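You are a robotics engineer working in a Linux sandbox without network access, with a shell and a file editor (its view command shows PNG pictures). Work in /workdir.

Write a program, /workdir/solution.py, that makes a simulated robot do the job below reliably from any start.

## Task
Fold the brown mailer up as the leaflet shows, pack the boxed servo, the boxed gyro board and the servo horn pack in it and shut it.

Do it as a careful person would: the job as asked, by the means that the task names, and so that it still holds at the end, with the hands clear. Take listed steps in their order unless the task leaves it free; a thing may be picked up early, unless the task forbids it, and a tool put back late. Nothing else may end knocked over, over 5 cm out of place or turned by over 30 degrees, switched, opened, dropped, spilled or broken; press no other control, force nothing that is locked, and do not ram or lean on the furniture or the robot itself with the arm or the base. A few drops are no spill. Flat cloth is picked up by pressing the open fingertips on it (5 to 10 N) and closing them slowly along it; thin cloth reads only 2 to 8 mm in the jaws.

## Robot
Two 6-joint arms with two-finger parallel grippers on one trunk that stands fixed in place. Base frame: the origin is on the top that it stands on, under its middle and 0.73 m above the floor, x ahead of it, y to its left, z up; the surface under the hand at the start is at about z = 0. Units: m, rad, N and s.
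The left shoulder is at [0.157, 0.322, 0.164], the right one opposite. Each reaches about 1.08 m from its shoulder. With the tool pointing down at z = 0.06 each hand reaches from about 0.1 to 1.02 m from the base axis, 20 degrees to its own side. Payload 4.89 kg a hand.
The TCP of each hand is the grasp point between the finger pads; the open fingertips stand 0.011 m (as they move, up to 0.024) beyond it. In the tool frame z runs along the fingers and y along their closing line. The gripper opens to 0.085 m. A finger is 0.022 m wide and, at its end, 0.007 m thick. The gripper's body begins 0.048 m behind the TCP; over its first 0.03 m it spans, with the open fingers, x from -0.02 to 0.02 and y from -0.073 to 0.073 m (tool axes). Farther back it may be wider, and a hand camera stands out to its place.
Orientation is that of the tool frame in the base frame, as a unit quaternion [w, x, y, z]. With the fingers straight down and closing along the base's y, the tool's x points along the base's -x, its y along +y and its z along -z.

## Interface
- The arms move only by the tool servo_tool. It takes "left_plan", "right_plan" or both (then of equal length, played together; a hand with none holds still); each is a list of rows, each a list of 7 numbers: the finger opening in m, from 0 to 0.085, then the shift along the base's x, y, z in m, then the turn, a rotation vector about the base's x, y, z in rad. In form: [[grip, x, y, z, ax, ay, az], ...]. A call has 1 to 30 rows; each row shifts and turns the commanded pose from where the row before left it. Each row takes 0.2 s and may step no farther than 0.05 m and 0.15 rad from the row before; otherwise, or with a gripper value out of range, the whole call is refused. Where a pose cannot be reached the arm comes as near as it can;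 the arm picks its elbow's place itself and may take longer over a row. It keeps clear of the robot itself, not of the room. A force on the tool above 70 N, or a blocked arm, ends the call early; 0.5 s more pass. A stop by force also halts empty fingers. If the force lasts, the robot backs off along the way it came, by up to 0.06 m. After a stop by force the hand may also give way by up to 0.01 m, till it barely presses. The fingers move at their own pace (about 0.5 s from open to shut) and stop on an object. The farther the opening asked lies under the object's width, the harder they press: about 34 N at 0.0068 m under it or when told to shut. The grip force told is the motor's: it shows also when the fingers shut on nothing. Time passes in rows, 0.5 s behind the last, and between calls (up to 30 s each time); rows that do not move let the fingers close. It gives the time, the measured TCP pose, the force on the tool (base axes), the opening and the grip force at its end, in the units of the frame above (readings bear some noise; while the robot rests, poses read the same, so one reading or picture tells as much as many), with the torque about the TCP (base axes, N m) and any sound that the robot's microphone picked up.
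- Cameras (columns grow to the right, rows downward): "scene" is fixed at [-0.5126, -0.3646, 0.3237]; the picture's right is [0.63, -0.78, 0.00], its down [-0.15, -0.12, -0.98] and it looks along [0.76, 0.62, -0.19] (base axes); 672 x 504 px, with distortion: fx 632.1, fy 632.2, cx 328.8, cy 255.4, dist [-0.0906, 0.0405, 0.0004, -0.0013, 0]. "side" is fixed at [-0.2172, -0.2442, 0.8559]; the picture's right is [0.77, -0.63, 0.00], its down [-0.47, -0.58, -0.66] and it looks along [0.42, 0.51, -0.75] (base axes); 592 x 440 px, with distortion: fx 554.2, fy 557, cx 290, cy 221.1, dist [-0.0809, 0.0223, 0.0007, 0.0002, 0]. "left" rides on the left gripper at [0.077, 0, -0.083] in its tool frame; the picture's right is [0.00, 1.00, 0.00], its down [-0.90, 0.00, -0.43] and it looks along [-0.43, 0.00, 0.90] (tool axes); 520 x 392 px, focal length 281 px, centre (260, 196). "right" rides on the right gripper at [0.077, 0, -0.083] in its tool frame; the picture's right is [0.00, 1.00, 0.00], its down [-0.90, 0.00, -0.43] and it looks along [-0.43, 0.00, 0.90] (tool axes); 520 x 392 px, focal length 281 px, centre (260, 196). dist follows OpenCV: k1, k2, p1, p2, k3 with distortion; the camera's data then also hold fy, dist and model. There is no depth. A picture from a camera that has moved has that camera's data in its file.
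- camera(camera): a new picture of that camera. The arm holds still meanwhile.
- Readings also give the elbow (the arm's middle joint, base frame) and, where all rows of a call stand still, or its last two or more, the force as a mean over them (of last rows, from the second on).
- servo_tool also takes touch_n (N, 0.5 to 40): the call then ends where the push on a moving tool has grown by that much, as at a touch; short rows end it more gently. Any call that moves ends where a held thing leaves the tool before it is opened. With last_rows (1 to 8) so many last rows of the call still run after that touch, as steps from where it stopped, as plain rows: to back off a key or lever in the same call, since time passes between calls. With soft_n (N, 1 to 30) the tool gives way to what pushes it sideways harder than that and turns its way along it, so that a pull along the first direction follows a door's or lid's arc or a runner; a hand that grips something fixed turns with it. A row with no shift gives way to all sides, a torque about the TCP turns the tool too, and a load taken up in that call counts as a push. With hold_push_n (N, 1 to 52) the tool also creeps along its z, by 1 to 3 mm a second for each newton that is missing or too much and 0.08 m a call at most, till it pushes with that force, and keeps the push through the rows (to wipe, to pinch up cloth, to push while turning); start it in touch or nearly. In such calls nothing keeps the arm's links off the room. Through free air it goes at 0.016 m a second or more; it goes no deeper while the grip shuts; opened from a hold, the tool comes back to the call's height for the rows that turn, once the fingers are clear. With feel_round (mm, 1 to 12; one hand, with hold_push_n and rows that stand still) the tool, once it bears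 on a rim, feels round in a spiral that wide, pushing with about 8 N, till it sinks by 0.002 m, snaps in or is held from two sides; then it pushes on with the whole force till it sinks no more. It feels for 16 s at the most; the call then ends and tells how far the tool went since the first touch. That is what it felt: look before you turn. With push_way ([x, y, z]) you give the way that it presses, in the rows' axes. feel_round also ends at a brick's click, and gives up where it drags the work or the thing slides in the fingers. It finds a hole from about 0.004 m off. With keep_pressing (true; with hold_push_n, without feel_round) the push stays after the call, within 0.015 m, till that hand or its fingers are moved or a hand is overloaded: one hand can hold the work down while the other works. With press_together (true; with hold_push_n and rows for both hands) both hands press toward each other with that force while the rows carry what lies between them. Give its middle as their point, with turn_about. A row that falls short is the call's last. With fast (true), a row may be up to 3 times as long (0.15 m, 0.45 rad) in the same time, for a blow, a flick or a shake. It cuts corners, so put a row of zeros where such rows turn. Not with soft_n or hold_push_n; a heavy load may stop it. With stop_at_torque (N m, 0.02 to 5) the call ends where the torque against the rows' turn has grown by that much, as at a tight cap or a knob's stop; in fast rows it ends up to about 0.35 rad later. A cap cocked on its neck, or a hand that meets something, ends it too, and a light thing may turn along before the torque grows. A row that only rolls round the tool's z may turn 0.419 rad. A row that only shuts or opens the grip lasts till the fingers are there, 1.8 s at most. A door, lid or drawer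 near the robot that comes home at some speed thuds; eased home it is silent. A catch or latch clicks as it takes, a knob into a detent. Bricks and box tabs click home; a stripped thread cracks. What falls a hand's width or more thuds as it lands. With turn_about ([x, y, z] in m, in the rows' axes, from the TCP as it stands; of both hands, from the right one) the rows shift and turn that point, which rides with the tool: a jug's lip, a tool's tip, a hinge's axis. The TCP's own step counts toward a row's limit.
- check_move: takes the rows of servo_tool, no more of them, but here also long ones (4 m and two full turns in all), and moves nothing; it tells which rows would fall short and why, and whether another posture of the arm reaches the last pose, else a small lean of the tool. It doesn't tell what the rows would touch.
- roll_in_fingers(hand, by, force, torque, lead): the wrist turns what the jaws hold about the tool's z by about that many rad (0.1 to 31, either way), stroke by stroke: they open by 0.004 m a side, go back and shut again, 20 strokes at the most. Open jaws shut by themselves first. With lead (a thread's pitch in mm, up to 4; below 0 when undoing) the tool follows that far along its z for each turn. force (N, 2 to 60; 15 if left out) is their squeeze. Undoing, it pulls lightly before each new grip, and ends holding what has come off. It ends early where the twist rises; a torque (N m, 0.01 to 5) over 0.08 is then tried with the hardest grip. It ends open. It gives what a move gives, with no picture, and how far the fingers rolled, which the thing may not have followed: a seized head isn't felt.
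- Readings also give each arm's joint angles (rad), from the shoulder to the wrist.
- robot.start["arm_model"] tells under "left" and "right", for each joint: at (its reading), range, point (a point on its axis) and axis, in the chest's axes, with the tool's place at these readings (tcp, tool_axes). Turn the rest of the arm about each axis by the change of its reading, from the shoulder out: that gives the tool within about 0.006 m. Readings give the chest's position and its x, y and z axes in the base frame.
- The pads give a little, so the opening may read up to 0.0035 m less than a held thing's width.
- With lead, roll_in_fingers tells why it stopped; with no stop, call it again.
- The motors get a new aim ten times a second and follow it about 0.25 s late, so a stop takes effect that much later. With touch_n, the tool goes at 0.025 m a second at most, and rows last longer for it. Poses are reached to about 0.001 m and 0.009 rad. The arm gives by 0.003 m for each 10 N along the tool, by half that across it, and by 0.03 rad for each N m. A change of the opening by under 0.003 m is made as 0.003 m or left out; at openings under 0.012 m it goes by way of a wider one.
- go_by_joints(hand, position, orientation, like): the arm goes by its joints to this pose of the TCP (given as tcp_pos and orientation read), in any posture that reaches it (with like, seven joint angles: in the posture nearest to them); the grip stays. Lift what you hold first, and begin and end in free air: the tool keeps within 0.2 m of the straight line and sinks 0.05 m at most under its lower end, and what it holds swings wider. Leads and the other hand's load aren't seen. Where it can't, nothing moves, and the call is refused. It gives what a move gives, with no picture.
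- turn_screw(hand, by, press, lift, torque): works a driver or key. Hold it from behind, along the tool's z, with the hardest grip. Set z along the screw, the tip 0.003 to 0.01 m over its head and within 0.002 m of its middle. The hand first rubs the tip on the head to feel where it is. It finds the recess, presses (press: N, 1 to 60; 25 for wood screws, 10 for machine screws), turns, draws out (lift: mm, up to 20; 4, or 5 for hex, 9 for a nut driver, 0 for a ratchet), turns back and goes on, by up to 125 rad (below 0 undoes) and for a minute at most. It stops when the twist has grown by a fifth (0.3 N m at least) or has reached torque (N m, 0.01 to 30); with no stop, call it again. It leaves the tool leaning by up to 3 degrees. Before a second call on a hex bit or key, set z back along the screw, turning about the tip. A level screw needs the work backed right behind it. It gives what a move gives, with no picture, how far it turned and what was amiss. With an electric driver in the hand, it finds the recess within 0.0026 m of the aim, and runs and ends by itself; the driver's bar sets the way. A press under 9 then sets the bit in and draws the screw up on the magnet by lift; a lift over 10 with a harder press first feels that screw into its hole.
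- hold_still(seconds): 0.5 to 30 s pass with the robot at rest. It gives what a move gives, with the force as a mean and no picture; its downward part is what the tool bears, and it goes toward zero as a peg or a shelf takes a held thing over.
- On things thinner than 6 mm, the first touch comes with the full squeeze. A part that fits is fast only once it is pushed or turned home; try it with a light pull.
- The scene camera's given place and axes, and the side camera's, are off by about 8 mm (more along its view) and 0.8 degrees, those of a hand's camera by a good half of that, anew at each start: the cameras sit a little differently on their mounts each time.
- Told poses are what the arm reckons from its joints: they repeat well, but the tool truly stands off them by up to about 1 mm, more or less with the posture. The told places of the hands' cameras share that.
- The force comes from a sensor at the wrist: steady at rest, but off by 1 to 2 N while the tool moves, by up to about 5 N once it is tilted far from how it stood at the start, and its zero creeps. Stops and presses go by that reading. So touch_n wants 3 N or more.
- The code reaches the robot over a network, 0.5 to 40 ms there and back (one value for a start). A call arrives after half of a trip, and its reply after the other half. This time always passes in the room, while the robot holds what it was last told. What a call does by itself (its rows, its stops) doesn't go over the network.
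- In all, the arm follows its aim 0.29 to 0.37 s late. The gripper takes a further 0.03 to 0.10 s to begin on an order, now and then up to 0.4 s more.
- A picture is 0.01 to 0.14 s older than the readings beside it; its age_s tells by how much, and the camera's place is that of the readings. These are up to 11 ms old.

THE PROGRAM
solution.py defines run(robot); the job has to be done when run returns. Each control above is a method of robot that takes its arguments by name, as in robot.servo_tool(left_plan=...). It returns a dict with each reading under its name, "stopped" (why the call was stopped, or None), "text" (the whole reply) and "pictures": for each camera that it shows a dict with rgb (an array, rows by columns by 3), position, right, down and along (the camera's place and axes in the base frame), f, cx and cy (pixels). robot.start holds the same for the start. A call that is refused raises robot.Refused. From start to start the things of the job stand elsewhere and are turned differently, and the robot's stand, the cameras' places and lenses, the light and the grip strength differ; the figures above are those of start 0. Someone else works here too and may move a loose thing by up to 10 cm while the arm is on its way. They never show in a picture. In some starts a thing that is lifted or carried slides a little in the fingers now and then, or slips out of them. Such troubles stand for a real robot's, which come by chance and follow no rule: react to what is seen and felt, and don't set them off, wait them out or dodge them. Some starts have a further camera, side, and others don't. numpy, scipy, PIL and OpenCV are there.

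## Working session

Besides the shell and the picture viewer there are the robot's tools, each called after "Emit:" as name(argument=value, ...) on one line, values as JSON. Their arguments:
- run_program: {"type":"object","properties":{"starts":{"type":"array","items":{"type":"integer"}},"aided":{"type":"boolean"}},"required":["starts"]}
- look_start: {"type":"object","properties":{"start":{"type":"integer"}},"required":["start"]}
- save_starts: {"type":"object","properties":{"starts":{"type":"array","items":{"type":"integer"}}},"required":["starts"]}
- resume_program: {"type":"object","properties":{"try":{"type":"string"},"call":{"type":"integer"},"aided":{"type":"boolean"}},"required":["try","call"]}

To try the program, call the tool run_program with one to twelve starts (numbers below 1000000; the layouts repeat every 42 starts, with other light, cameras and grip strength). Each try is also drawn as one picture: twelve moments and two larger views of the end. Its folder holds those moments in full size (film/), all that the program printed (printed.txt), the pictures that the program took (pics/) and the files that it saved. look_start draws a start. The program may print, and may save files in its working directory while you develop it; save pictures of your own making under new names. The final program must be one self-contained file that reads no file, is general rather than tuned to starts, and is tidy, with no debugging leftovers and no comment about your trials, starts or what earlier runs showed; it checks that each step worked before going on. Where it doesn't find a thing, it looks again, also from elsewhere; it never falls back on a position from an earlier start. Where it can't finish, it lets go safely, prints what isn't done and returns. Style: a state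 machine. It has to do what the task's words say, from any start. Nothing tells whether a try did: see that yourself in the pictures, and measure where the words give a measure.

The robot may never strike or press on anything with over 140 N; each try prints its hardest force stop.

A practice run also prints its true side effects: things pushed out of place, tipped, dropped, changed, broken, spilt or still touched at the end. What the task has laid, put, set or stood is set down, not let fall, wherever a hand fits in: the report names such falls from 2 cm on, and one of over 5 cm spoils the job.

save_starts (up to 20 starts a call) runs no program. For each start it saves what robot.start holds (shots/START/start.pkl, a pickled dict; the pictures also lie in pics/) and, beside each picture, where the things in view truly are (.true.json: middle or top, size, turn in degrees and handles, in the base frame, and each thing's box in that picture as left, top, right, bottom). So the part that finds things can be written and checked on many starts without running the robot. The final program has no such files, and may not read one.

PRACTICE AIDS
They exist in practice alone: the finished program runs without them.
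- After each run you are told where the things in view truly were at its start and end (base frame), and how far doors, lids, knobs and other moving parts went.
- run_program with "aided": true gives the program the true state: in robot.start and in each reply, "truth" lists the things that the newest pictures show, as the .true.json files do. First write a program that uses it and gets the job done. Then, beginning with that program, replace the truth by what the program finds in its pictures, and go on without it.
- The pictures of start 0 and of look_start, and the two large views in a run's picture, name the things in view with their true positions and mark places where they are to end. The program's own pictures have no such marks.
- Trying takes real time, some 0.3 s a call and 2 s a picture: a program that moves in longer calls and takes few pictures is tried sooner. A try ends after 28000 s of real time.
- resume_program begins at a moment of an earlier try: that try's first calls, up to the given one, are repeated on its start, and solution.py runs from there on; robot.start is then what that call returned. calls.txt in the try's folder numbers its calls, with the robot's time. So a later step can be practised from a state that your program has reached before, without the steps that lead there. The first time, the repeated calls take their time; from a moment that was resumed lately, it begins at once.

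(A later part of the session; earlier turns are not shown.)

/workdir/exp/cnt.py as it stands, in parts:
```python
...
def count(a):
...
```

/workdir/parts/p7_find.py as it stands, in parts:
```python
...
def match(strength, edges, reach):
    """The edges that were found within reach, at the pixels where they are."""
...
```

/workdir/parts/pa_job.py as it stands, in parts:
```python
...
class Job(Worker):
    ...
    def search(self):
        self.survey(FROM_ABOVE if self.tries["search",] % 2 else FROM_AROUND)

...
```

```bash
cd /workdir && sed -n '/lift_side/,/fold_wing/p' runs/060_start43/out.txt | cut -c1-170; echo; sed -n '/lift_side/,/fold_wing/p' runs/060_start46/out.txt | grep -A4 roll_side | cut -c1-170; ls runs/060_start46/film; sed -n 628,637p runs/060_start46/calls.txt; cat exp/lg.py | tail -12 | cut -c1-200
```

```text
== #232 t=769 cpu=229 19:24:52 lift_side left
    carried to (0.320,-0.120,135.0) #242
    fit r0 hold 0 room 9 #246
    look 0.97/578 (0.320,-0.119,135.0) err -0.2,1.3,0.1  back=77(77)
== #262 t=858 cpu=240 19:27:04 right_back left
    fit r0 hold 0 room 14 #262
    look 0.85/560 (0.320,-0.119,135.0) err -0.1,1.0,-0.1  back=81(83)
== #274 t=893 cpu=242 19:28:14 roll_side left
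    fit r0 hold 0 room 14 #274
    look 0.98/521 (0.320,-0.119,135.0) err -0.2,0.9,0.0  back=83(83) LI=108(90) LT=71(90)
== #310 t=970 cpu=246 19:30:58 lift_side right
    fit l0 hold 0 room 8 #318
    look 0.95/582 (0.319,-0.119,135.0) err -2.3,1.6,0.0  back=83(83) LT=54(90)
== #334 t=1052 cpu=249 19:33:11 right_back right
    glance (0.319,-0.132,130.0) err 7.6,-7.0,5.0  back=82(83) front=83(90) LI=65(90)
  the mailer is not where it was
== #339 t=1070 cpu=253 19:33:33 recover
    look 0.73/639 (0.319,-0.132,130.0) err -0.8,0.6,0.0  back=82(83) front=83(90) LBE=86(92) LI=65(90) LO=52(90) LT=42(90)
== #346 t=1089 cpu=262 19:33:59 right_back right
    carried to (0.360,-0.120,120.0) #353
    fit l0 hold 0 room 14 #357
    look 0.88/595 (0.361,-0.121,120.0) err -1.7,0.6,-0.3  back=86(87) LI=68(90) LO=52(90) LT=43(90)
== #371 t=1168 cpu=268 19:35:51 roll_side right
    fit l0 hold 0 room 14 #371
    #389 t=1207.0 ['heard: click, click']
    look 0.90/497 (0.361,-0.121,120.0) err -1.0,0.7,-0.4  back=88(89) LI=68(90) LO=52(90) LT=43(90)
== #401 t=1235 cpu=272 19:37:31 pack servo horn pack
    parked  pack (0.200,-0.600,332.0) #417
== #417 t=1290 cpu=276 19:38:15 pack servo horn pack
    glance (0.358,-0.123,118.0) err -0.7,-2.9,1.6  back=88(89) LI=64(90)
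  the mailer is not where it was
== #421 t=1309 cpu=282 19:38:37 recover
    poor fit 0.70/558 of 3 pictures
    poor fit 0.70/558 of 3 pictures
    look 0.70/558 (0.358,-0.123,118.0) err -6.9,1.4,0.0  back=88(89) LI=64(90) LO=50(90) LT=41(90)
== #428 t=1326 cpu=295 19:39:04 pack servo horn pack
    carried to (0.320,-0.080,75.0) #435
    fit r0 hold None room 8 #435
    look 0.79/664 (0.323,-0.070,75.0) err -1.7,-0.3,0.2  back=88(89) LI=64(90) LT=41(90)
== #460 t=1442 cpu=300 19:40:44 pack boxed gyro board
    fit r0 hold None room 10 #460
    look 0.81/666 (0.323,-0.071,75.0) err -0.9,0.3,0.2  back=88(89) LI=63(90) LT=40(90)
== #483 t=1510 cpu=303 19:41:52 pack boxed servo
    fit r0 hold None room 8 #483
    look 0.80/657 (0.323,-0.071,75.0) err -1.2,0.1,0.1  back=88(89) LI=63(90) LT=40(90)
== #505 t=1575 cpu=306 19:42:59 fold_wing right

== #329 t=1055 cpu=291 19:31:49 roll_side left
    fit l0 hold 0 room 14 #329
    look 0.96/491 (0.280,0.001,255.0) err 1.9,-1.3,0.2  back=83(84) LI=102(90) LT=77(90) RW=5(0)
== #366 t=1130 cpu=295 19:34:09 lift_side right
    carried to (0.280,0.040,285.0) #377
--
== #410 t=1265 cpu=311 19:37:11 roll_side right
    fit r1 hold 0 room 6 #410
    #439 t=1360.5 ['stopped in row 4 (right hand): the held thing left the tool; the commanded pose is now the measured one']
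    poor fit 0.71/612 of 3 pictures
    look 0.81/588 (0.282,0.038,285.0) err -3.7,-2.1,-0.5 tilt 3 back=83(83) LI=104(90) LT=76(90) RI=52(64)
--
== #460 t=1422 cpu=326 19:41:11 roll_side right
    fit r1 hold 0 room 14 #460
    #485 t=1469.8 ['heard: click, click']
    look 0.96/482 (0.281,0.041,285.0) err 0.9,-0.5,-0.4  back=88(88) LI=104(90) LT=75(90) RI=99(90)
== #497 t=1497 cpu=331 19:43:28 pack servo horn pack
00_0s.png
01_45s.png
02_144s.png
03_237s.png
04_398s.png
05_571s.png
06_876s.png
07_1212s.png
08_1497s.png
09_1751s.png
10_2173s.png
11_2485s.png
628 1877.2 s servo_tool
629 1877.2 s camera
630 1886.1 s servo_tool
631 1887.5 s servo_tool
632 1894.4 s servo_tool
633 1897.4 s servo_tool
634 1901.2 s servo_tool
635 1903.0 s servo_tool
636 1904.4 s servo_tool
637 1912.3 s servo_tool
    ims=[np.dstack([i]*3) if i.ndim==2 else i for i in ims]
    ims+= [ims[0]*0]*(-len(ims)%cols)
    cv2.imwrite(f'/workdir/v/{name}.jpg',np.vstack([np.hstack(ims[k:k+cols]) for k in range(0,len(ims),cols)])[:,:,::-1])
def label(im,t): im=im.copy(); cv2.putText(im,str(t),(4,16),0,0.55,(255,255,0),2); return im
if __name__=='__main__':
    run,a,b=sys.argv[1],int(sys.argv[2]),int(sys.argv[3]); E=[e for e in entries(run) if a<=e['n']<=b]
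    if 'pics' in sys.argv:
        E=[e for e in E if 'all' in sys.argv or e['tag']!='extra']; sheet([label(cv2.imdecode(e['png'],1),f"{e['n']} {e['hand'][0]} {e['tag']}") for e in E],3 if len(E)<10 else 4,'tmp',1 if len(E)<10 
    else:
        for e in E:
            if e['tag']!='extra':
                pose,f=true_mailer(e['truth']); print(e['n'],e['state'],e['tag'],pose and ps(Mailer(*pose)),' '.join(f'{abbr(k)}={v:.0f}' for k,v in sorted(f.items()) if abs(v)>7 or k=='lid'))
```

```bash
cd /workdir && cat > exp/bs.py <<'EOF'
import sys,re,glob
for d in sorted(sum([glob.glob(f'/workdir/runs/{a}*') for a in sys.argv[1:]],[])):
    f=d+'/out.txt' if glob.glob(d+'/out.txt') else d+'/printed.txt'; o=[]; st=None; fit=''; ck=''
    for l in open(f):
        m=re.match(r'== #\d+ t=(\d+) cpu=\S+ \S+ (.*)',l)
        if m: st=''.join(w[0] for w in m[2].replace('_',' ').split()); t=m[1]; ck=''
        if l.startswith('    fit'): fit=l.split()[1][1:]
        if 'click' in l: ck+='*'*l.count('click')
        m=re.search(r'look .*back=(\d+)',l)
        if m and st[:2] in('pb','fe','rb','rs','ls') and int(m[1])>72 and not (st[:2]=='pb' and len(st)>2):
            x=re.search(r'front=(\d+)',l); o.append(f"{st.replace('fe','')}{fit if st[:2] in ('pb','rb') or st[-1]=='b' else ''}:{m[1]}{ck}"+(f'f{x[1]}' if x else ''))
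    print(d.split('/')[-1][:3]+'/'+d.split('start')[-1],' '.join(o))
EOF
python3 exp/bs.py 057 060
```

```text
057/1 
057/12 pb0:90f78 lb3:78 lf:79 rb2:80 rf:80 lsl:78 rbl0:90 rsl:89** lsr:89 rsr:89**
057/17 pb0:91f72 rb3:82 rb3:79 rf:79 lb2:80 lf:82 lsl:81 rbl0:87 rsl:88** lsr:88 rsr:89**
057/23 pb0:90f79 lb3:86 lb3:85 lf:85 rb3:81 rf:81 lb3:79 lsl:79 rbl0:86 rsl:88** lsr:88 rsr:89**
057/26 pb0:89f79 lb3:80 lf:80 rb2:77 rf:78 lsr:77 rbr0:89 rsr:88** lsl:88 rsl:89**
057/33 pb0:88f81 rb2:78 rf:79 lb0:80 lf:80 lsr:79 rbr0:89 rsr:88** lsl:88 rsl:89** rsl:90 rsl:90 rsl:90 rsl:90
057/38 pb0:93f68
057/5 pb0:88 rb2:78 rf:78 lb0:79 lf:79 lsr:78 rbr0:86 rsr:88** lsl:88 rsl:89** rsl:90 rsl:90 rsl:90 rsl:90
060/43 pb0:86 lb0:79 lf:78 rb3:77 rf:77 lsl:77 rbl0:81 rsl:83 lsr:83 rbr0:86 rsr:88**
060/45 
060/46 pb0:86 lb1:78 lf:78 rb2:76 rf:76 lsl:77 rbl0:83 rsl:83 lsr:83 rbr0:91 rsr:83 rbr0:83 rsr:88**
060/47 pb0:85 rb0:79 rf:78 lb0:77 lf:77 lsr:76 rbr0:84 rsr:84 lsl:83 rbl0:91 rsl:90**
060/53 pb0:86 lb2:78 lf:78 rb2:74 rf:76 lsr:76 rbr0:84 rsr:88** lsl:88 rsl:89**
060/65 pb0:86 rbr0:76 rsr:76
060/68 pb0:87 lb3:78 lf:78 rb3:75 rf:76 lsl:77 rbl0:82 rsl:83 lsr:83 rsr:89**
060/72 pb0:87 rb3:78 rf:78 lb2:75 lf:78 lsr:77 rbr0:83 rsr:88** lsl:88 rsl:89**
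060/73 pb0:86 pb0:89 pb0:90 pb0:91 rb2:78 rf:78 lb3:78 lf:79 lsl:80 rbl0:87 rsl:88** lsr:88 rsr:89**
060/75 pb0:86 lb1:77 lf:78 rb2:74 rf:74 lsr:75 rbr0:85 rsr:88** lsl:88 rsl:89**
060/80 pb0:86 rb1:76 rf:77 lb0:77 lf:77 lsl:77 rbl0:81 rsl:80 rbl0:81 rsl:81 rbl0:83 rsl:81 rbl0:87 rsl:82 rbl0:86 rsl:82
060/83 
```

```bash
cd /workdir; wc -l parts/*.py exp/aid.py; ls runs | tail -15; nproc
```

```text
   253 parts/p1_geometry.py
   363 parts/p2_arms.py
   480 parts/p3_strokes.py
   291 parts/p4_fit.py
    91 parts/p5_pictures.py
   127 parts/p6_room.py
   285 parts/p7_find.py
    97 parts/p8_eyes.py
   359 parts/p9_work.py
   309 parts/pa_job.py
   114 exp/aid.py
  2769 total
058_start4
058_start5
059_start0
060_start43
060_start45
060_start46
060_start47
060_start53
060_start65
060_start68
060_start72
060_start73
060_start75
060_start80
060_start83
2
```

```bash
cd /workdir; cat parts/pa_job.py
```

```text
# ---------------------------------------------------------------- the job

STANDING = 72.0
CREASE_TIME = 6.0
# Where each part is set down across the mailer, and where it is pushed to.
BERTHS = {"servo horn pack": (26, 51), "boxed gyro board": (-26, -50), "boxed servo": (1, 1)}
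MOST_TRIES = {"place_blank": 30, "recover": 25, "pack": 10, "seek": 8}


def ear_operation(folds, side, wall):
    strokes = back_ear_strokes if wall == "back" else front_ear_strokes
    return Operation(strokes(folds, side), front_holds(folds, side))


def side_operation(strokes, folds, side):
    return Operation(strokes(folds, side), front_holds(folds, side))


class Job(Worker):
    """A state machine: each state does one step, and what is then seen decides on the next state."""

    def __init__(self, robot):
        super().__init__(robot)
        self.packed = set()
        self.station = None
        self.upset = self.cramped = self.pressed = self.righted = False
        self.tries = Counter()

    @property
    def folds(self):
        return self.scene.mailer.folds

    def next_state(self):
        """The first step that is not done, as its name and what it is about; None when all is done."""
        if self.upset:
            return "recover",
        if self.scene is None:
            return "search",
        if self.cramped:
            return "shift_mailer",
        folds = self.folds
        for name in PARTS:
            if name not in self.scene.parts and name not in self.packed:
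                return "seek", name
        if folds["front"] < 55:
            return ("raise_front",) if self.blank_suits(self.scene.mailer, 0.002) else ("place_blank",)
        if not self.pressed:
            return ("raise_back",) if folds["back"] < 62 else ("press_back",)
        sides = sorted(SIDES, key=lambda side: -SIDES[side] * np.cos(self.scene.mailer.yaw))
        for side, wall in itertools.product(sides, ("back", "front")):
            if folds[f"{side} {wall} ear"] < STANDING:
                return "fold_ear", side, wall
        for side in sorted(sides, key=lambda side: folds[side + " outer"] < 25):
            if not is_rolled(folds, side):
                if folds[side + " outer"] < 25:
                    return "lift_side", side
                return ("roll_side", side) if self.righted or folds["back"] > 87 else ("right_back", side)
        for name in BERTHS:
            if name not in self.packed:
                return "pack", name
        if folds["back"] + folds["lid"] > 172:
            return None
        for side in sides:
            if folds[side + " wing"] < STANDING:
                return "fold_wing", side
        stiff = folds["flap"] < 40 and folds["lid"] < 25 and self.tries["bend_flap",] < 2
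        return ("bend_flap",) if stiff else ("shut_lid",)

    def run(self):
        try:
            while state := self.next_state():
                self.step(state)
            print("The mailer is packed and shut.")
        except Trouble as trouble:
            print(f"The mailer is not finished: {trouble}. Packed so far: {', '.join(sorted(self.packed)) or 'nothing'}.")
        for action, *about in ([self.back_out], *([self.retire, hand] for hand in HANDS)):
            try:
                action(*about)
            except Trouble as trouble:
                print(f"While clearing off, {trouble}.")

    def step(self, state):
        name, *about = state
        self.tries[state] += 1
        if self.tries[state] > MOST_TRIES.get(name, 5) or self.tries[NoWay, state] > 3 or self.tries[Knock, state] > 1:
            raise Trouble(f"the step '{' '.join(state)}' does not work")
        print(*state)
        try:
            getattr(self, name)(*about)
            self.upset, self.just_found = False, name == "recover"
        except Trouble as trouble:
            print(f"  {trouble}")
            self.tries[type(trouble), state] += 1
            self.upset = True
            if isinstance(trouble, NoWay) and name != "recover" and self.tries[NoWay, state] > 1:
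                self.cramped = bool(self.scene) and self.folds["front"] > 55

    # states

    def recover(self):
        self.back_out()
        if self.scene:
            pictures = self.look(doubtful=loose_folds(self.folds))
            for name in PARTS:
                self.note_packed(name, pictures)

    def note_packed(self, name, pictures):
        if all(is_rolled(self.folds, side) for side in SIDES) and lies_within(pictures, name, self.scene.mailer):
            self.packed.add(name)
            self.scene.parts.pop(name, None)

    def search(self):
        self.survey(FROM_ABOVE if self.tries["search",] % 2 else FROM_AROUND)

    def seek(self, name):
        self.find_part(name)

    def shift_mailer(self):
        """Tries another place for the mailer, where the arms found no way at this one."""
        self.cramped = False
        self.carry(self.wanted, elsewhere=True)
        self.look()

    def front_operation(self):
        return Operation(front_strokes(self.folds), base_holds(self.folds))

    @cached_property
    def back_stations(self):
        folds = self.folds | {"front": sprung_back(FRONT_TOP)}
        operations = [Operation(carrying_strokes(folds)), Operation(back_strokes(folds, FIRST_LIFT), side_holds(folds))]
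        return list(itertools.islice(self.scene.stations(operations, Placed(BETWEEN_ARMS, self.scene.mailer.yaw), 0.03), 3))

    def blank_suits(self, blank, room=STATION_ROOM):
        """Whether the front wall can be raised there, and the mailer then be slid on by it to raise the back."""
        raised = Mailer(blank.centre, blank.yaw, {"front": sprung_back(FRONT_TOP)})
        return self.scene.fit(blank, self.front_operation(), room, room) and any(
            self.scene.plan_carry(raised, station) for station in self.back_stations)

    def place_blank(self):
        """One push of the flat blank toward a place where both arms have room to raise the front wall."""
        scene = self.scene
        stations = filter(self.blank_suits, scene.stations([self.front_operation()], scene.mailer, 0.04))
        for station in itertools.chain(filter(None, [self.station]), itertools.islice(stations, 4)):
            plan = scene.plan_pushes(station, self.blank_suits)
            if plan:
                break
        else:
            raise NoWay("the blank cannot be pushed to a place with room for the arms")
        self.station = station
        self.clear_away(np.vstack([footprint(places[0], fit) for fit, places in plan]
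                                  + [place.world(FLAT_CARD) for _, places in plan for place in places]))
        fit, places = plan[0]
        self.push_blank(fit)
        scene.mailer = places[-1]
        self.look()

    def crease(self, fit, step=0.008, seconds=CREASE_TIME):
        """Folds a panel beyond its place, keeps it there so that the crease sets, and tells where it should come back to."""
        self.play(fit.hand, fit.stroke.parts["fold"], step)
        self.arms.wait(seconds)
        self.play(fit.hand, fit.stroke.parts["back"])
        self.leave(fit.hand, fit.stroke)
        return {name: angle for name, angle in fit.stroke.parts["leave"][-1][2].items() if angle != fit.stroke.folds[name]}

    def raise_panel(self, fit, force):
        """Finds a flat panel's edge by touch, works the fingers under it and folds it up."""
        hand, stroke, mailer = fit.hand, fit.stroke, self.scene.mailer
        self.approach(hand, stroke)
        if "walk" in stroke.parts:
            self.feel_down(hand, 0.016)
            inward = mailer.axes @ stroke.notes["inward"]
            self.arms.stand(hand, 16, hold_push_n=force, push_way=inward.tolist())
            offset = self.arms.pose(hand)[0] - mailer.place(stroke.parts["felt"][0][0])[0]
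            if abs(offset @ inward) > 0.007:
                raise Trouble("the card's edge was not felt")
            self.play(hand, stroke.parts["walk"], shift=offset)
        return self.crease(fit)

    def raise_front(self):
        expected = self.raise_panel(self.prepare(self.front_operation()), 10)
        self.release()
        self.look(expected | {side + " front ear": -8.0 for side in SIDES}, ["front"])

    def raise_back(self):
        """Raises the back wall by the flap's edge; where the arms lack room to do it at once, in two goes."""
        folds = self.folds
        operation = Operation(back_strokes(folds, BACK_LIFT), side_holds(folds))
        if folds["back"] < 30 and not self.scene.fit(self.scene.mailer, operation):
            operation = Operation(back_strokes(folds, FIRST_LIFT), side_holds(folds))
        self.look({"back": self.raise_panel(self.prepare(operation), 9)["back"] - 7}, ["back", "flap"])

    def press_back(self):
        again = self.tries["press_back",] > 1
        fit = self.prepare(Operation(back_press_strokes(self.folds, 18 if again else 15), side_holds(self.folds)))
        self.approach(fit.hand, fit.stroke)
        self.crease(fit, 0.006)
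        expected = {"back": 87.0} | {side + " back ear": -18.0 for side in SIDES}
        self.look(expected, [*expected, "front", "flap"])
        self.pressed = self.folds["back"] > (78 if again else 83)

    def fold_ear(self, side, wall):
        later = [ear_operation(self.folds | {side + " back ear": 95}, side, "front")] if wall == "back" else []
        fit = self.prepare(ear_operation(self.folds, side, wall), *later)
        self.approach(fit.hand, fit.stroke)
        self.crease(fit, 0.006)
        self.look({f"{side} {wall} ear": 92.0}, ["back", f"{side} {wall} ear"])

    def lift_side(self, side):
        if self.folds[side + " top"] > 20:
            raise NoWay(f"the {side} wall has fallen back outside the ears")
        lifted_folds = self.folds | {side + " outer": 40}
        fit = self.prepare(side_operation(lift_strokes, self.folds, side), side_operation(roll_strokes, lifted_folds, side),
                           side_operation(upright_strokes, lifted_folds, side))
        self.raise_panel(fit, 7)
        self.look({side + " outer": 40.0}, [side + " outer", *(name for name in loose_folds(self.folds) if name == "back")])

    def right_back(self, side):
        righting, rolling = (side_operation(strokes, self.folds, side) for strokes in (upright_strokes, roll_strokes))
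        if not self.scene.fit(self.scene.mailer, rolling, 0.002):
            self.carry([rolling, righting])
        fit = self.prepare(righting, rolling)
        self.approach(fit.hand, fit.stroke)
        self.crease(fit, 0.006, 2)
        self.righted = True
        self.look({"back": 88.0})

    def roll_side(self, side):
        """Rolls the inner wall over the ears, draws it down till its tabs click, and presses it home."""
        fit = self.prepare(side_operation(roll_strokes, self.folds, side))
        hand, stroke, arms = fit.hand, fit.stroke, self.arms
        self.approach(hand, stroke)
        clicks, self.righted = arms.clicks, False
        self.play(hand, stroke.parts["fold"], 0.008)
        self.play(hand, stroke.parts["shut"], 0.005)
        arms.set_grip(hand, 0.0, 3)
        for _ in range(3):
            arms.set_grip(hand, PINCH_OPEN, 3)
            self.play(hand, stroke.parts["leave"][:1], 0.004, shift=0.003 * UP)
            arms.set_grip(hand, 0.007, 3)
            for _ in range(4):
                if arms.clicks < clicks + 2:
                    arms.shift(hand, -0.003 * UP, 0.001)
            if arms.clicks >= clicks + 2:
                break
        arms.set_grip(hand, PINCH_OPEN, 3)
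        self.leave(hand, stroke)
        if arms.clicks > clicks:
            self.play(hand, stroke.parts["seat"], 0.01)
            arms.shift(hand, -0.016 * UP, 0.002, touch_n=4)
            arms.stand(hand, 8, hold_push_n=18, push_way=[0, 0, -1])
            arms.shift(hand, 0.05 * UP)
            self.trails[hand] = []
            self.look(dict.fromkeys(boxed_in(side), 90.0), [side + " outer", "back"])
        else:
            self.look(dict(zip(side_panels(side), (50.0, *SPRUNG_ROLL))), [side + " outer", "back"])

    def pack(self, name):
        scene = self.scene
        hands = [hand for hand in HANDS if scene.fit_grasp(scene.parts[name], packing_grasps(name), (hand,))]
        if not hands:
            self.park(name)
            return
        fit = self.prepare(Operation(packing_strokes(self.folds, name, *BERTHS[name]), hands=hands))
        grasp = scene.fit_grasp(scene.parts[name], packing_grasps(name), (fit.hand,))
        if not grasp:
            raise Trouble(f"the {name} is out of reach")
        self.pick(name, grasp)
        hand, keys = fit.hand, fit.stroke.parts
        self.make_way(fit)
        self.go(hand, scene.mailer.place(keys["come"][0][0]))
        self.glance(hand)
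        self.set_down(scene.mailer, keys["come"][:-1], keys["leave"][0][1])
        if "push" in keys:
            self.play(hand, keys["leave"][:1])
            self.play(hand, keys["push"][:1], 0.01)
            self.play(hand, keys["push"][1:], 0.008)
            self.trails[hand] = []
        else:
            self.leave(hand, fit.stroke)
        self.note_packed(name, self.look())

    def fold_wing(self, side):
        fit = self.prepare(side_operation(wing_strokes, self.folds, side))
        self.approach(fit.hand, fit.stroke)
        self.look(self.crease(fit))

    def bend_flap(self):
        holds = top_holds(self.folds)
        fit = self.prepare(Operation(flap_strokes(self.folds), holds), Operation(lid_strokes(lid_shape(self.folds, *FLAP_REST)), holds))
        self.approach(fit.hand, fit.stroke)
        self.arms.set_grip(fit.hand, fit.stroke.parts["fold"][0][1], 3)
        self.look(self.crease(fit, seconds=4), ["lid", "flap"])

    def shut_lid(self):
        fit = self.prepare(Operation(lid_strokes(self.folds), top_holds(self.folds)))
        hand, keys = fit.hand, fit.stroke.parts
        self.approach(hand, fit.stroke)
        self.play(hand, keys["fold"], 0.006)
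        self.play(hand, keys["shut"], 0.005)
        self.arms.shift(hand, -0.008 * UP, 0.002, touch_n=6)
        self.leave(hand, fit.stroke)
        self.release()
        self.look({"lid": 90.0, "flap": 90.0}, ["lid"])


def run(robot):
    Job(robot).run()
```

```bash
cd /workdir; cat parts/p3_strokes.py
```

```text
# ---------------------------------------------------------------- strokes, in the mailer's own frame

WALKING_GAP = 0.05
FINGER_WIDTH, FINGER_THICK = 0.022, 0.007
PINCH_OPEN = 0.03
FRONT_TOP, FIRST_LIFT, BACK_LIFT, BACK_TOP = 146, 95, 132, 140
GRIP_HEIGHT = 5.0
PACKING_LEAN = 8


class Stroke:
    """A way for one hand: named parts, each a list of (pose, opening, folds reached there)."""

    def __init__(self, folds, touches, **notes):
        self.folds, self.touches, self.notes = folds, touches, notes
        self.parts = {"come": []}

    def add(self, part, pose, opening=0.0, folds=None):
        self.parts.setdefault(part, []).append((pose, opening, {**self.folds, **(folds or {})}))

    def come(self, pose, opening, *offsets):
        """The approach: from the first offset (mm) through the others to the pose."""
        for offset in (*offsets, (0, 0, 0)):
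            self.add("come", (pose[0] + np.multiply(offset, MM), pose[1]), opening)

    def leave(self, key, *offsets):
        pose, opening, folds = key
        for offset in offsets:
            self.add("leave", (pose[0] + np.multiply(offset, MM), pose[1]), opening, folds)

    @cached_property
    def spot(self):
        """Tells a hold from other holds."""
        place, axes = self.parts["come"][-1][0]
        return tuple(np.round([*place, *axes.flat], 4))

    @cached_property
    def samples(self):
        """Keys that lie about 3 cm apart, with the ends of all parts."""
        kept = []
        for keys in self.parts.values():
            for key in keys:
                far = not kept or np.linalg.norm(key[0][0] - kept[-1][0][0]) + 0.25 * np.linalg.norm(
                    turn_between(key[0][1], kept[-1][0][1])) > 0.03
                if far or key is keys[-1]:
                    kept.append(key)
        return kept


def tool(camera_side, lean=0.0, toward=0.0, sx=1, sy=1):
    """Tool axes from degrees, mirrored in X or Y where sx or sy is negative."""
    return np.diag([sx, sy, 1]) @ tool_axes(camera_side * DEG, lean * DEG, toward * DEG) @ np.diag([1, sx * sy, 1])


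def between(first, last, share):
    return np.add(first, share * np.subtract(last, first))


def steps(first, last, step):
    return np.linspace(first, last, int(abs(last - first) / step) + 2)


def touch_pose(folds, panel, flat, axes, opening=0.0, off=0.0):
    """The pose in which the fingertips' nearest corner or edge lies on a panel's outer face."""
    frame, shift = panel_frames(folds)[panel]
    into = frame[:, 2]
    sizes = np.array([FINGER_WIDTH / 2, FINGER_THICK + opening / 2])
    corner = axes[:, :2] @ (sizes * np.clip(into @ axes[:, :2] / 0.15, -1, 1))
    return tip_pose((frame @ [*flat, -off] + shift) * MM - corner, axes, opening)


def edge_pose(contact, inward, upright, finger, engaged, pitch, roll=0.0, yaw=0.0):
    """The pose in which one finger's side bears on a card's edge, some mm above its tip."""
    along = np.cross(UP, inward)
    tilt = turn(UP * yaw * DEG) @ turn(inward * roll * DEG) @ turn(-along * pitch * DEG)
    offset = finger * (WALKING_GAP + FINGER_THICK) / 2 * along + FINGER_WIDTH / 2 * inward + engaged * MM * UP
    return tip_pose(contact - tilt @ offset, tilt @ upright, WALKING_GAP)


# The two fingers take turns to bear on the edge and lift it, while the free one reaches lower:
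# (finger, mm of it below the edge, height of the edge, pitch, roll, yaw), and the rows to get there.
WALK = [((1, 3, 3, 0, 0, -3), 0), ((1, 3, 11.5, 0, 8, -3), 4), ((1, 3, 11.5, 0, 8, 0), 2), ((-1, 11, 11.5, 0, 8, 0), 0),
        ((-1, 11, 11.5, 0, 8, 3), 2), ((-1, 11, 20, 0, -8, 3), 6), ((-1, 11, 20, 0, -8, 0), 2), ((1, 19, 20, 0, -8, 0), 0),
        ((1, 19, 20, 0, -8, -3), 2), ((1, 19, 21, 0, 0, -3), 3), ((1, 19, 21, 0, 0, 0), 2), ((1, 19, 30, 25, 0, 0), 6)]


def raising(folds, panel, touches, reach, top, camera, pitch):
    """Lifts a flat panel by the edge that lies reach mm from its crease and folds it to an angle."""
    _, crease, way, _ = PANELS[panel]
    outward = np.array([*way, 0.0])
    along = np.cross(UP, -outward)
    hinge = np.array([*crease, 0.0])
    bearing = np.arctan2(way[1], way[0])
    upright = tool_axes(bearing + camera * DEG)
    stroke = Stroke(folds, touches, inward=-outward)

    def on_edge(finger, engaged, high, *tilts):
        spot = hinge + np.sqrt(reach ** 2 - (high - CARD) ** 2) * outward + high * UP
        return edge_pose(spot * MM + finger * (WALKING_GAP + FINGER_THICK) / 2 * along, -outward, upright,
                         finger, engaged, *tilts)

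    def pose_at(angle):
        lean = np.interp(angle, [35, 65], [25, pitch])
        if angle + lean < 90:
            return on_edge(0, 19, CARD + (reach - 1.5) * np.sin(angle * DEG), lean)
        return touch_pose({**folds, panel: angle}, panel, (hinge + (reach - 17) * outward)[:2],
                          turn(-along * lean * DEG) @ upright, WALKING_GAP)

    start = np.arcsin(27 / reach) / DEG
    if folds[panel] > start + 3:
        start = folds[panel] - 3
        first = pose_at(start)
        stroke.come((first[0] + 12 * outward * MM, first[1]), WALKING_GAP, 10 * outward + 70 * UP)
    else:
        first = on_edge(*WALK[0][0])
        stroke.come((first[0] + (9 * outward + 8 * UP) * MM, first[1]), WALKING_GAP, 70 * UP)
        stroke.add("felt", first, WALKING_GAP)
        for (before, _), (after, rows) in zip(WALK, WALK[1:]):
            for row in range(rows):
                stroke.add("walk", on_edge(*between(before, after, (row + 1) / rows)), WALKING_GAP)
    for angle in steps(start, top, 5)[1:]:
        stroke.add("fold", pose_at(angle), WALKING_GAP, {panel: angle})
    for key in stroke.parts["fold"][-2::-1]:
        if key[2][panel] > sprung_back(top) - 8:
            stroke.add("back", *key)
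    last = stroke.parts["back"][-1]
    stroke.leave((last[0], last[1], {panel: sprung_back(top)}), 15 * outward, 20 * outward + 60 * UP)
    return stroke


def sprung_back(angle):
    """The angle at which a crease rests after it was held at this one."""
    return 0.64 * angle - 7


def front_strokes(folds):
    touches = ("front", "left front ear", "right front ear")
    return [raising(folds, "front", touches, -FRONT_EDGE - WALL_Y, FRONT_TOP, camera, pitch)
            for camera, pitch in ((0, 0), (0, 25), (180, 0), (180, 25))]


def back_strokes(folds, top):
    return [raising(folds, "back", ("lid", "flap"), FLAP_EDGE - WALL_Y, top, camera, pitch)
            for pitch in (25, 5) for camera in (0, 180)]


def lift_strokes(folds, side):
    return [raising(folds, side + " outer", side_panels(side), SIDE_EDGE - SIDE_X, 80, camera, pitch)
            for camera, pitch in ((0, 10), (180, 10))]


def sweeping(folds, panel, flat, top, axes_at, come, leave, sink=0.0):
    """Pushes an upright panel round its crease with the shut fingertips, and then some mm straight down."""
    stroke = Stroke(folds, (panel,))
    start, rest = folds[panel], sprung_back(top + sink)
    stroke.come(touch_pose(folds, panel, flat, axes_at(start / top), off=9), 0.0, *come)
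    for angle in steps(start, top, 8):
        pose = touch_pose({**folds, panel: angle}, panel, flat, axes_at(angle / top))
        stroke.add("fold", pose, 0.0, {panel: angle})
    if sink:
        stroke.add("fold", (pose[0] - sink * MM * UP, pose[1]), 0.0, {panel: top + 0.7 * sink})
    for key in stroke.parts["fold"][-2::-1]:
        if key[2][panel] > rest - 10:
            stroke.add("back", *key)
    last = stroke.parts["back"][-1]
    stroke.leave((last[0], 0.0, {panel: rest}), *leave)
    return stroke


def back_press_strokes(folds, sink):
    """Folds the raised back wall far forward, close to its crease, so that the lid's own crease takes no load."""
    start = folds["back"]

    def axes_at(angle, camera, last, toward):
        lean = np.interp(angle, [start, 125], [115 - start + 12 * (camera != 90), last])
        return tool(camera, lean, toward)

    return [sweeping(folds, "back", (0, WALL_Y + 50), BACK_TOP, lambda share: axes_at(share * BACK_TOP, *style),
                     [(0, 50, 45)], [(0, 15, 5), (0, 55, 45)], sink)
            for style in ((90, 20, 90), (90, 0, 90), (0, 20, 90), (180, 20, 90), (0, 0, 90), (180, 0, 90))]


def back_ear_strokes(folds, side):
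    s = SIDES[side]
    wall = turn([(folds["back"] - 90) * DEG, 0, 0])
    styles = [((315, 45, 5), (250, 30, -60)), ((270, 55, -10), (270, 30, -60)), ((270, 45, 5), (240, 25, -40)),
              ((270, 45, -20), (240, 25, -40)), ((45, 45, -20), (20, 45, -35)), ((90, 55, 5), (50, 45, -35))]
    return [sweeping(folds, side + " back ear", (s * 128, WALL_Y + 13), 162,
                     lambda share: wall @ tool(*between(first, last, share), s),
                     [(s * 60, 0, 25), (s * 30, 0, 0)], [(s * 20, -5, 5), (s * 50, -10, 50)])
            for first, last in styles]


def front_ear_strokes(folds, side):
    s = SIDES[side]
    styles = [((270, 15, -30), (270, 15, 20)), ((270, 15, -30), (270, 30, -10)), ((225, 15, -30), (225, 15, 20)),
              ((315, 30, -20), (300, 15, 10)), ((90, 30, -70), (90, 30, -10))]
    return [sweeping(folds, side + " front ear", (s * 126, -WALL_Y - 18), 160,
                     lambda share: tool(*between(first, last, share), s),
                     [(s * 10, -5, 70), (0, -5, 0)], [(s * 10, 0, 5), (s * 20, 0, 70)])
            for first, last in styles]


def upright_strokes(folds, side):
    """Pushes the back wall forward, by the root of a wing, till its ears stand on the base."""
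    s = SIDES[side]
    wing = side + " wing"
    strokes = []
    start = min(folds["back"], 80) - 3
    for camera, lean in ((270, 28), (315, 28), (0, 28), (90, 28), (180, 38), (45, 28)):
        axes = tool(camera, lean, 35, s)
        stroke = Stroke(folds, (wing,))

        def pose_at(back, lid=0.0, off=0.0):
            return touch_pose({**folds, "back": back, "lid": lid}, wing, (s * 104, LID_Y + 68), axes, off=off)

        stroke.come(pose_at(start, off=10), 0.0, (s * 45, 25, 50))
        for back, lid in [(back, 0) for back in steps(start, 91, 5)] + [(91, 6)]:
            stroke.add("fold", pose_at(back, lid), 0.0, {"back": max(back, folds["back"]), "lid": lid})
        for back in (91, 88, 85, 82, 78):
            stroke.add("back", pose_at(back), 0.0, {"back": max(back, 87)})
        stroke.leave(stroke.parts["back"][-1], (s * 45, 25, 50))
        strokes.append(stroke)
    return strokes


def roll_strokes(folds, side):
    """One finger rolls the inner wall over the ears while the other backs the outer wall, or first rights a sprung one."""
    s = SIDES[side]
    names = side_panels(side)
    strokes = []
    for camera, lean in ((270, 8), (270, 22)):
        axes = tool(camera, lean, 270)
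        stroke = Stroke(folds, (*names, side + " front ear", side + " back ear"))

        def spot_at(angles, radius):
            return on_panel({**folds, **dict(zip(names, angles))}, names[2], (s * (INNER_X + radius), -4, 0))

        def key_at(angles, radius, opening=WALKING_GAP, finger_edge=FINGER_THICK):
            spot = spot_at(angles, radius)
            if sum(angles) < 90:
                spot[0] = spot_at(angles, SIDE_EDGE - INNER_X)[0]
            pose = tip_pose(spot * MM + [s * (opening / 2 + finger_edge), 0, 0], axes, opening)
            return pose, opening, {**folds, **dict(zip(names, angles))}

        def backing(outer, opening, off=0.0):
            tilt, bent = turn([0, s * 18 * DEG, 0]), {**folds, names[0]: outer}
            spot = on_panel(bent, names[0], (s * (TOP_X - 10), -4, 0)) + [s * off, 0, 0]
            return tip_pose(spot * MM - tilt[:, 0] * s * opening / 2, tilt @ axes, opening), opening, bent

        start = [folds[name] for name in names]
        if start[1] > 20:
            stroke.come(*backing(start[0], 0.08, 16)[:2], (s * 10, 0, 80))
            for outer, opening in [(outer, 0.08) for outer in steps(start[0], 89, 8)] + [(89, 0.06), (89, 0.045)]:
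                stroke.add("fold", *backing(outer, opening))
        else:
            first = key_at(start, 42)[0]
            stroke.come((first[0] + [s * 0.015, 0, -0.004], axes), WALKING_GAP, (s * 10, 0, 70))
            for share in steps(0, 1, 0.2)[1:]:
                stroke.add("fold", *key_at(between(start, (88, 8, 8), share), 42))
            for top, inner, radius in ((20, 10, 40), (32, 12, 36), (45, 12, 32), (58, 12, 30), (70, 12, 30), (80, 14, 32)):
                stroke.add("fold", *key_at((90, top, inner), radius))
        for inner, radius in ((14, 36), (28, 39), (40, 44), (52, 48), (61, 50), (69, 50), (76, 49), (83, 48), (88, 48)):
            opening = (SIDE_X + 2 - s * spot_at((90, 90, inner), radius)[0]) * MM
            stroke.add("shut", *key_at((90, 90, inner), radius, opening, 0.0))
        last = stroke.parts["shut"][-1]
        stroke.leave((last[0], PINCH_OPEN, last[2]), (0, 0, 0), -75 * axes[:, 2])
        for high in (88, 74):
            stroke.add("seat", tip_pose(np.array([s * 88, 0, high]) * MM, tool(camera, lean - 8, 270)), 0.0, last[2])
        strokes.append(stroke)
    return strokes


def wing_strokes(folds, side):
    """One finger folds a wing over while the other backs the lid."""
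    s = SIDES[side]
    wing = side + " wing"
    strokes = []
    for camera, lean in ((0, 50), (0, 62), (180, 68)):
        axes = tool(camera, lean, 0, s)
        corner = FINGER_WIDTH / 2 * np.array([s * np.cos(lean * DEG), 0, -np.sin(lean * DEG)])
        stroke = Stroke(folds, (wing, "lid"))
        lid_back = on_panel(folds, "lid", (0, LID_Y + 60, 0))[1]

        def key_at(angle, off=0.0):
            depth = np.interp(angle, [90, 150], [43, 37])
            spot = on_panel({**folds, wing: angle}, wing, (s * (WING_X + depth), LID_Y + 62, -off))
            opening = WALKING_GAP if angle < 90 else min(WALKING_GAP, (lid_back - spot[1]) * MM)
            behind = opening / 2 + FINGER_THICK * np.clip((95 - angle) / 10, 0, 1)
            return tip_pose(spot * MM + corner + [0, behind, 0], axes, opening), opening, {wing: angle}

        stroke.come(key_at(0, 12)[0], WALKING_GAP, (s * 45, 0, 45))
        for angle in steps(0, 152, 8):
            stroke.add("fold", *key_at(angle))
        for angle in (135, 120, 105, 90, 78):
            stroke.add("back", *key_at(angle))
        last = stroke.parts["back"][-1]
        stroke.leave((last[0], last[1], {wing: 90}), (s * 15, 0, 5), (s * 50, 0, 50))
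        strokes.append(stroke)
    return strokes


def lid_shape(folds, lid, flap):
    """The folds with the lid this far forward of upright, and the flap at this angle to it."""
    return folds | {"lid": lid + 90 - folds["back"], "flap": flap}


FLAP_BENT, FLAP_REST = (-20, 104), (-6, 56)


def flap_strokes(folds):
    """Takes the flap loosely between the fingers and bends it forward, with the lid leant back."""
    strokes = []
    first = (folds["lid"] + folds["back"] - 90, folds["flap"])
    for camera, x in ((0, 0), (180, 0), (0, 25), (180, -25)):
        stroke = Stroke(folds, ("lid", "flap"))

        def key_at(angles, opening=0.004):
            bent, axes = lid_shape(folds, *angles), turn([sum(angles) * DEG, 0, 0]) @ tool(camera)
            return tip_pose(on_panel(bent, "flap", (x, FLAP_Y + 12, CARD / 2)) * MM, axes, opening), opening, bent

        pose = key_at(first, PINCH_OPEN)[0]
        stroke.come(pose, PINCH_OPEN, -75 * pose[1][:, 2])
        for share in steps(0, 1, 0.06):
            stroke.add("fold", *key_at(between(first, FLAP_BENT, share)))
        for share in (0.33, 0.67, 1):
            stroke.add("back", *key_at(between(FLAP_BENT, FLAP_REST, share)))
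        free = key_at(FLAP_REST, PINCH_OPEN)
        stroke.leave(free, (0, 0, 0), -65 * free[0][1][:, 2])
        strokes.append(stroke)
    return strokes


# The lid's angle from upright, the flap's fold, how far from its crease a finger bears on it, and the hand's forward lean.
TUCK = [(0, 35, 44, -25), (0, 55, 42, -25), (0, 72, 39, -25), (2, 88, 36, -22), (8, 100, 34, -13), (18, 110, 33, -5),
        (30, 116, 32, 3), (42, 118, 32, 13), (53, 118, 32, 22), (62, 115, 32, 28), (67, 110, 32, 30)]
TUCK_GAP = 0.036


def lid_strokes(folds):
    """One finger bends the flap under and puts it in behind the front wall, while the other brings the lid down and home."""
    strokes = []
    start = min(folds["lid"] + folds["back"] - 90, 55)
    for camera, x in ((0, 0), (180, 0), (0, 25), (180, -25)):
        stroke = Stroke(folds, ("lid", "flap", "front"))

        def key_at(lid, flap, panel, y, lean, opening, aside):
            bent, tilt = lid_shape(folds, lid, flap), turn([lean * DEG, 0, 0])
            return tip_pose(on_panel(bent, panel, (x, y, 0)) * MM + aside * tilt[:, 1], tilt @ tool(camera), opening), opening, bent

        for lid, flap, radius, lean in TUCK:
            ahead = start * max(0, 1 - lid / 62)
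            edge = FINGER_THICK * np.clip((90 + lean - lid - flap) / 9, 0, 1)
            stroke.add("fold", *key_at(lid + ahead, flap, "flap", FLAP_Y + radius, lean + ahead, TUCK_GAP, TUCK_GAP / 2 + edge))
        for lid, lean, opening in ((69, 16, 0.04), (72, 0, 0.044), (80, 0, 0.044), (88, 0, 0.044)):
            stroke.add("shut", *key_at(lid, 180 - lid, "lid", FLAP_Y - 30, lean, opening, -opening / 2))
        place, axes = stroke.parts["fold"][0][0]
        stroke.come((place + [0, 0.008, 0.008], axes), TUCK_GAP, (0, 15, 40))
        stroke.leave(stroke.parts["shut"][-1], 70 * UP)
        strokes.append(stroke)
    return strokes


def grasp_stroke(name, camera, lean, toward):
    """Takes a part between the fingers or sets it down, in the part's own frame."""
    span = PARTS[name][0][1 - round(camera / 90) % 2] * MM
    stroke = Stroke({}, (), span=span, lean=lean)
    high = GRIP_HEIGHT * MM + FINGER_WIDTH / 2 * np.sin(lean * DEG)
    stroke.come(tip_pose(high * UP, tool(camera, lean, toward), span), span + 0.024, 85 * UP, 30 * UP)
    return stroke


def packing_grasps(name):
    return [grasp_stroke(name, camera, PACKING_LEAN, camera) for camera in (0, 180)]


@lru_cache(maxsize=None)
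def any_grasps(name):
    return [grasp_stroke(name, camera + askew, lean, camera + askew + back) for askew in (0, 14, -14) for lean in (0, 12, 22, 33, 45)
            for camera in (0, 180, 90, 270) for back in ((0, 180) if lean else (0,))]


def packing_strokes(folds, name, x, end):
    """Sets a part down in the mailer at x, with its length along Y, and pushes it along to end."""
    grasp = packing_grasps(name)[0]
    span = grasp.notes["span"]
    place, axes = Placed((x * MM, -0.003), 270 * DEG).place(grasp.parts["come"][-1][0])
    stroke = Stroke(folds, (), span=span)
    stroke.come((place + CARD * MM * UP, axes), span, (0, -5, 100), (0, 0, 30), (0, 0, 12))
    stroke.leave((stroke.parts["come"][-1][0], span + 0.008, folds), (0, 0, 25), (0, -5, 85))
    if end != x:
        behind = np.sign(x - end) * (span / 2 + FINGER_THICK) / MM
        for spot, high in ((x + 1.3 * behind, 45), (x + 1.3 * behind, 10), (end + behind, 10), (x + behind, 10), (x + behind, 95)):
            stroke.add("push", tip_pose(np.array([spot, -3, high]) * MM, axes))
    return [stroke]


# Places on the flat blank's rim where a fingertip can push, each with the heading into the card.
PUSH_SPOTS = [((s * x, y), 90 + s * (inward - 90)) for s in (-1, 1) for x, y, inward in (
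    (30, FRONT_EDGE, 90), (75, FRONT_EDGE, 90), (140, -88, 180), (172, -53, 90), (204, -52, 90), (SIDE_EDGE + 2, -32, 180),
    (SIDE_EDGE + 2, 32, 180), (204, 52, 270), (172, 53, 270), (140, 88, 180), (135, 185, 180), (110, 212, 250),
    (77, 252, 180), (36, FLAP_EDGE, 270))]
PUSH_STYLES = [(camera, lean, toward) for lean, toward in ((0, 0), (25, 0), (25, 90), (25, 270)) for camera in (0, 90, 180, 270)]
BLANK_MIDDLE, BLANK_RADIUS = np.array([0.0, 40.0, 0.0]), 125.0


def slid(blank, spot, bearing, length):
    """Where the flat blank gets to when a spot of it is pushed some mm, toward a bearing that turns with it."""
    arm, force = np.array([*spot, 0.0]) - BLANK_MIDDLE, heading(bearing * DEG)
    spin = np.cross(arm, force)[2] / BLANK_RADIUS ** 2
    way = length / np.linalg.norm(force + spin * np.cross(UP, arm))
    angle = spin * way
    middle = BLANK_MIDDLE + way * np.sinc(angle / 2 / np.pi) * heading(bearing * DEG + angle / 2)
    return Mailer(blank.world(middle - turn(angle * UP) @ BLANK_MIDDLE), blank.yaw + angle, blank.folds)


@lru_cache(maxsize=None)
def pushing(spot, inward, style, veer=0, length=0):
    """Slides the flat blank by its rim with the shut fingertips, which rest on the table."""
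    camera, lean, toward = style
    axes, into = tool(inward + camera, lean, inward + toward), heading(inward * DEG)
    sizes = np.array([FINGER_WIDTH / 2, FINGER_THICK])
    tip = np.array([*spot, 0.0]) * MM - into * (sizes @ np.abs(into @ axes[:, :2])) + UP * (sizes @ np.abs(axes[2, :2]))
    pose = tip_pose(tip, axes)
    stroke = Stroke({}, ())
    stroke.come((pose[0] + (9 * UP - 8 * into) * MM, axes), 0.0, 65 * UP)
    if length:
        for way in steps(0, length, 15):
            stroke.add("push", slid(Mailer((0, 0), 0), spot, inward + veer, way).place(pose))
        stroke.leave(stroke.parts["push"][-1], 3 * UP - 3 * into, 70 * UP - 3 * into)
    return stroke


def pressing(folds, spot, touches, axes, force, opening=0.0):
    """Holds the mailer down with the fingertips."""
    stroke = Stroke(folds, touches, press=force)
    pose = tip_pose(np.multiply(spot, MM), axes, opening)
    stroke.come((pose[0] + 0.012 * UP, axes), opening, -80 * axes[:, 2])
    stroke.add("hold", (pose[0] + 0.002 * UP, axes), opening)
    return stroke


def pinching(folds, x, lean, camera):
    """Holds the mailer by its front wall."""
    stroke = Stroke(folds, ("front",))
    axes = tool(camera, lean, 0)
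    pose = tip_pose(np.array([x, -WALL_Y, 36]) * MM, axes, CARD * MM)
    stroke.come(pose, 0.04, -70 * axes[:, 2])
    stroke.add("hold", pose)
    return stroke


def carrying_strokes(folds):
    return [pinching(folds, x, lean, camera) for x, lean in ((0, 0), (30, 20), (-30, -20)) for camera in (0, 180)]


def base_holds(folds):
    return [pressing(folds, (s * x, 35, CARD), ("base",), tool(camera, lean, toward, s), 30)
            for x, camera, lean, toward in ((45, 90, 35, 90), (45, 45, 35, 45), (0, 135, 20, 45)) for s in SIDES.values()]


def side_holds(folds):
    return [pressing(folds, (s * 148, -22, CARD), (side + " outer",), tool(camera, lean, toward, s), 35)
            for camera, lean, toward in ((20, 30, 20), (-20, 30, -20), (50, 30, 50), (320, 42, 50))
            for side, s in SIDES.items()]


def front_holds(folds, side):
    """Holds that leave this side free."""
    s = SIDES[side]
    return [pinching(folds, -s * x, -s * lean, camera)
            for x, lean in ((50, 15), (55, 0), (55, 28)) for camera in (90 + 90 * s, 90 - 90 * s)]


def top_holds(folds):
    """Holds on the top of a finished side wall."""
    return [pressing(folds, (s * 99, y, 65), side_panels(side), tool(0, 20, 0, s), 28, 0.045)
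            for y in (-10, 10) for side, s in SIDES.items()]
```

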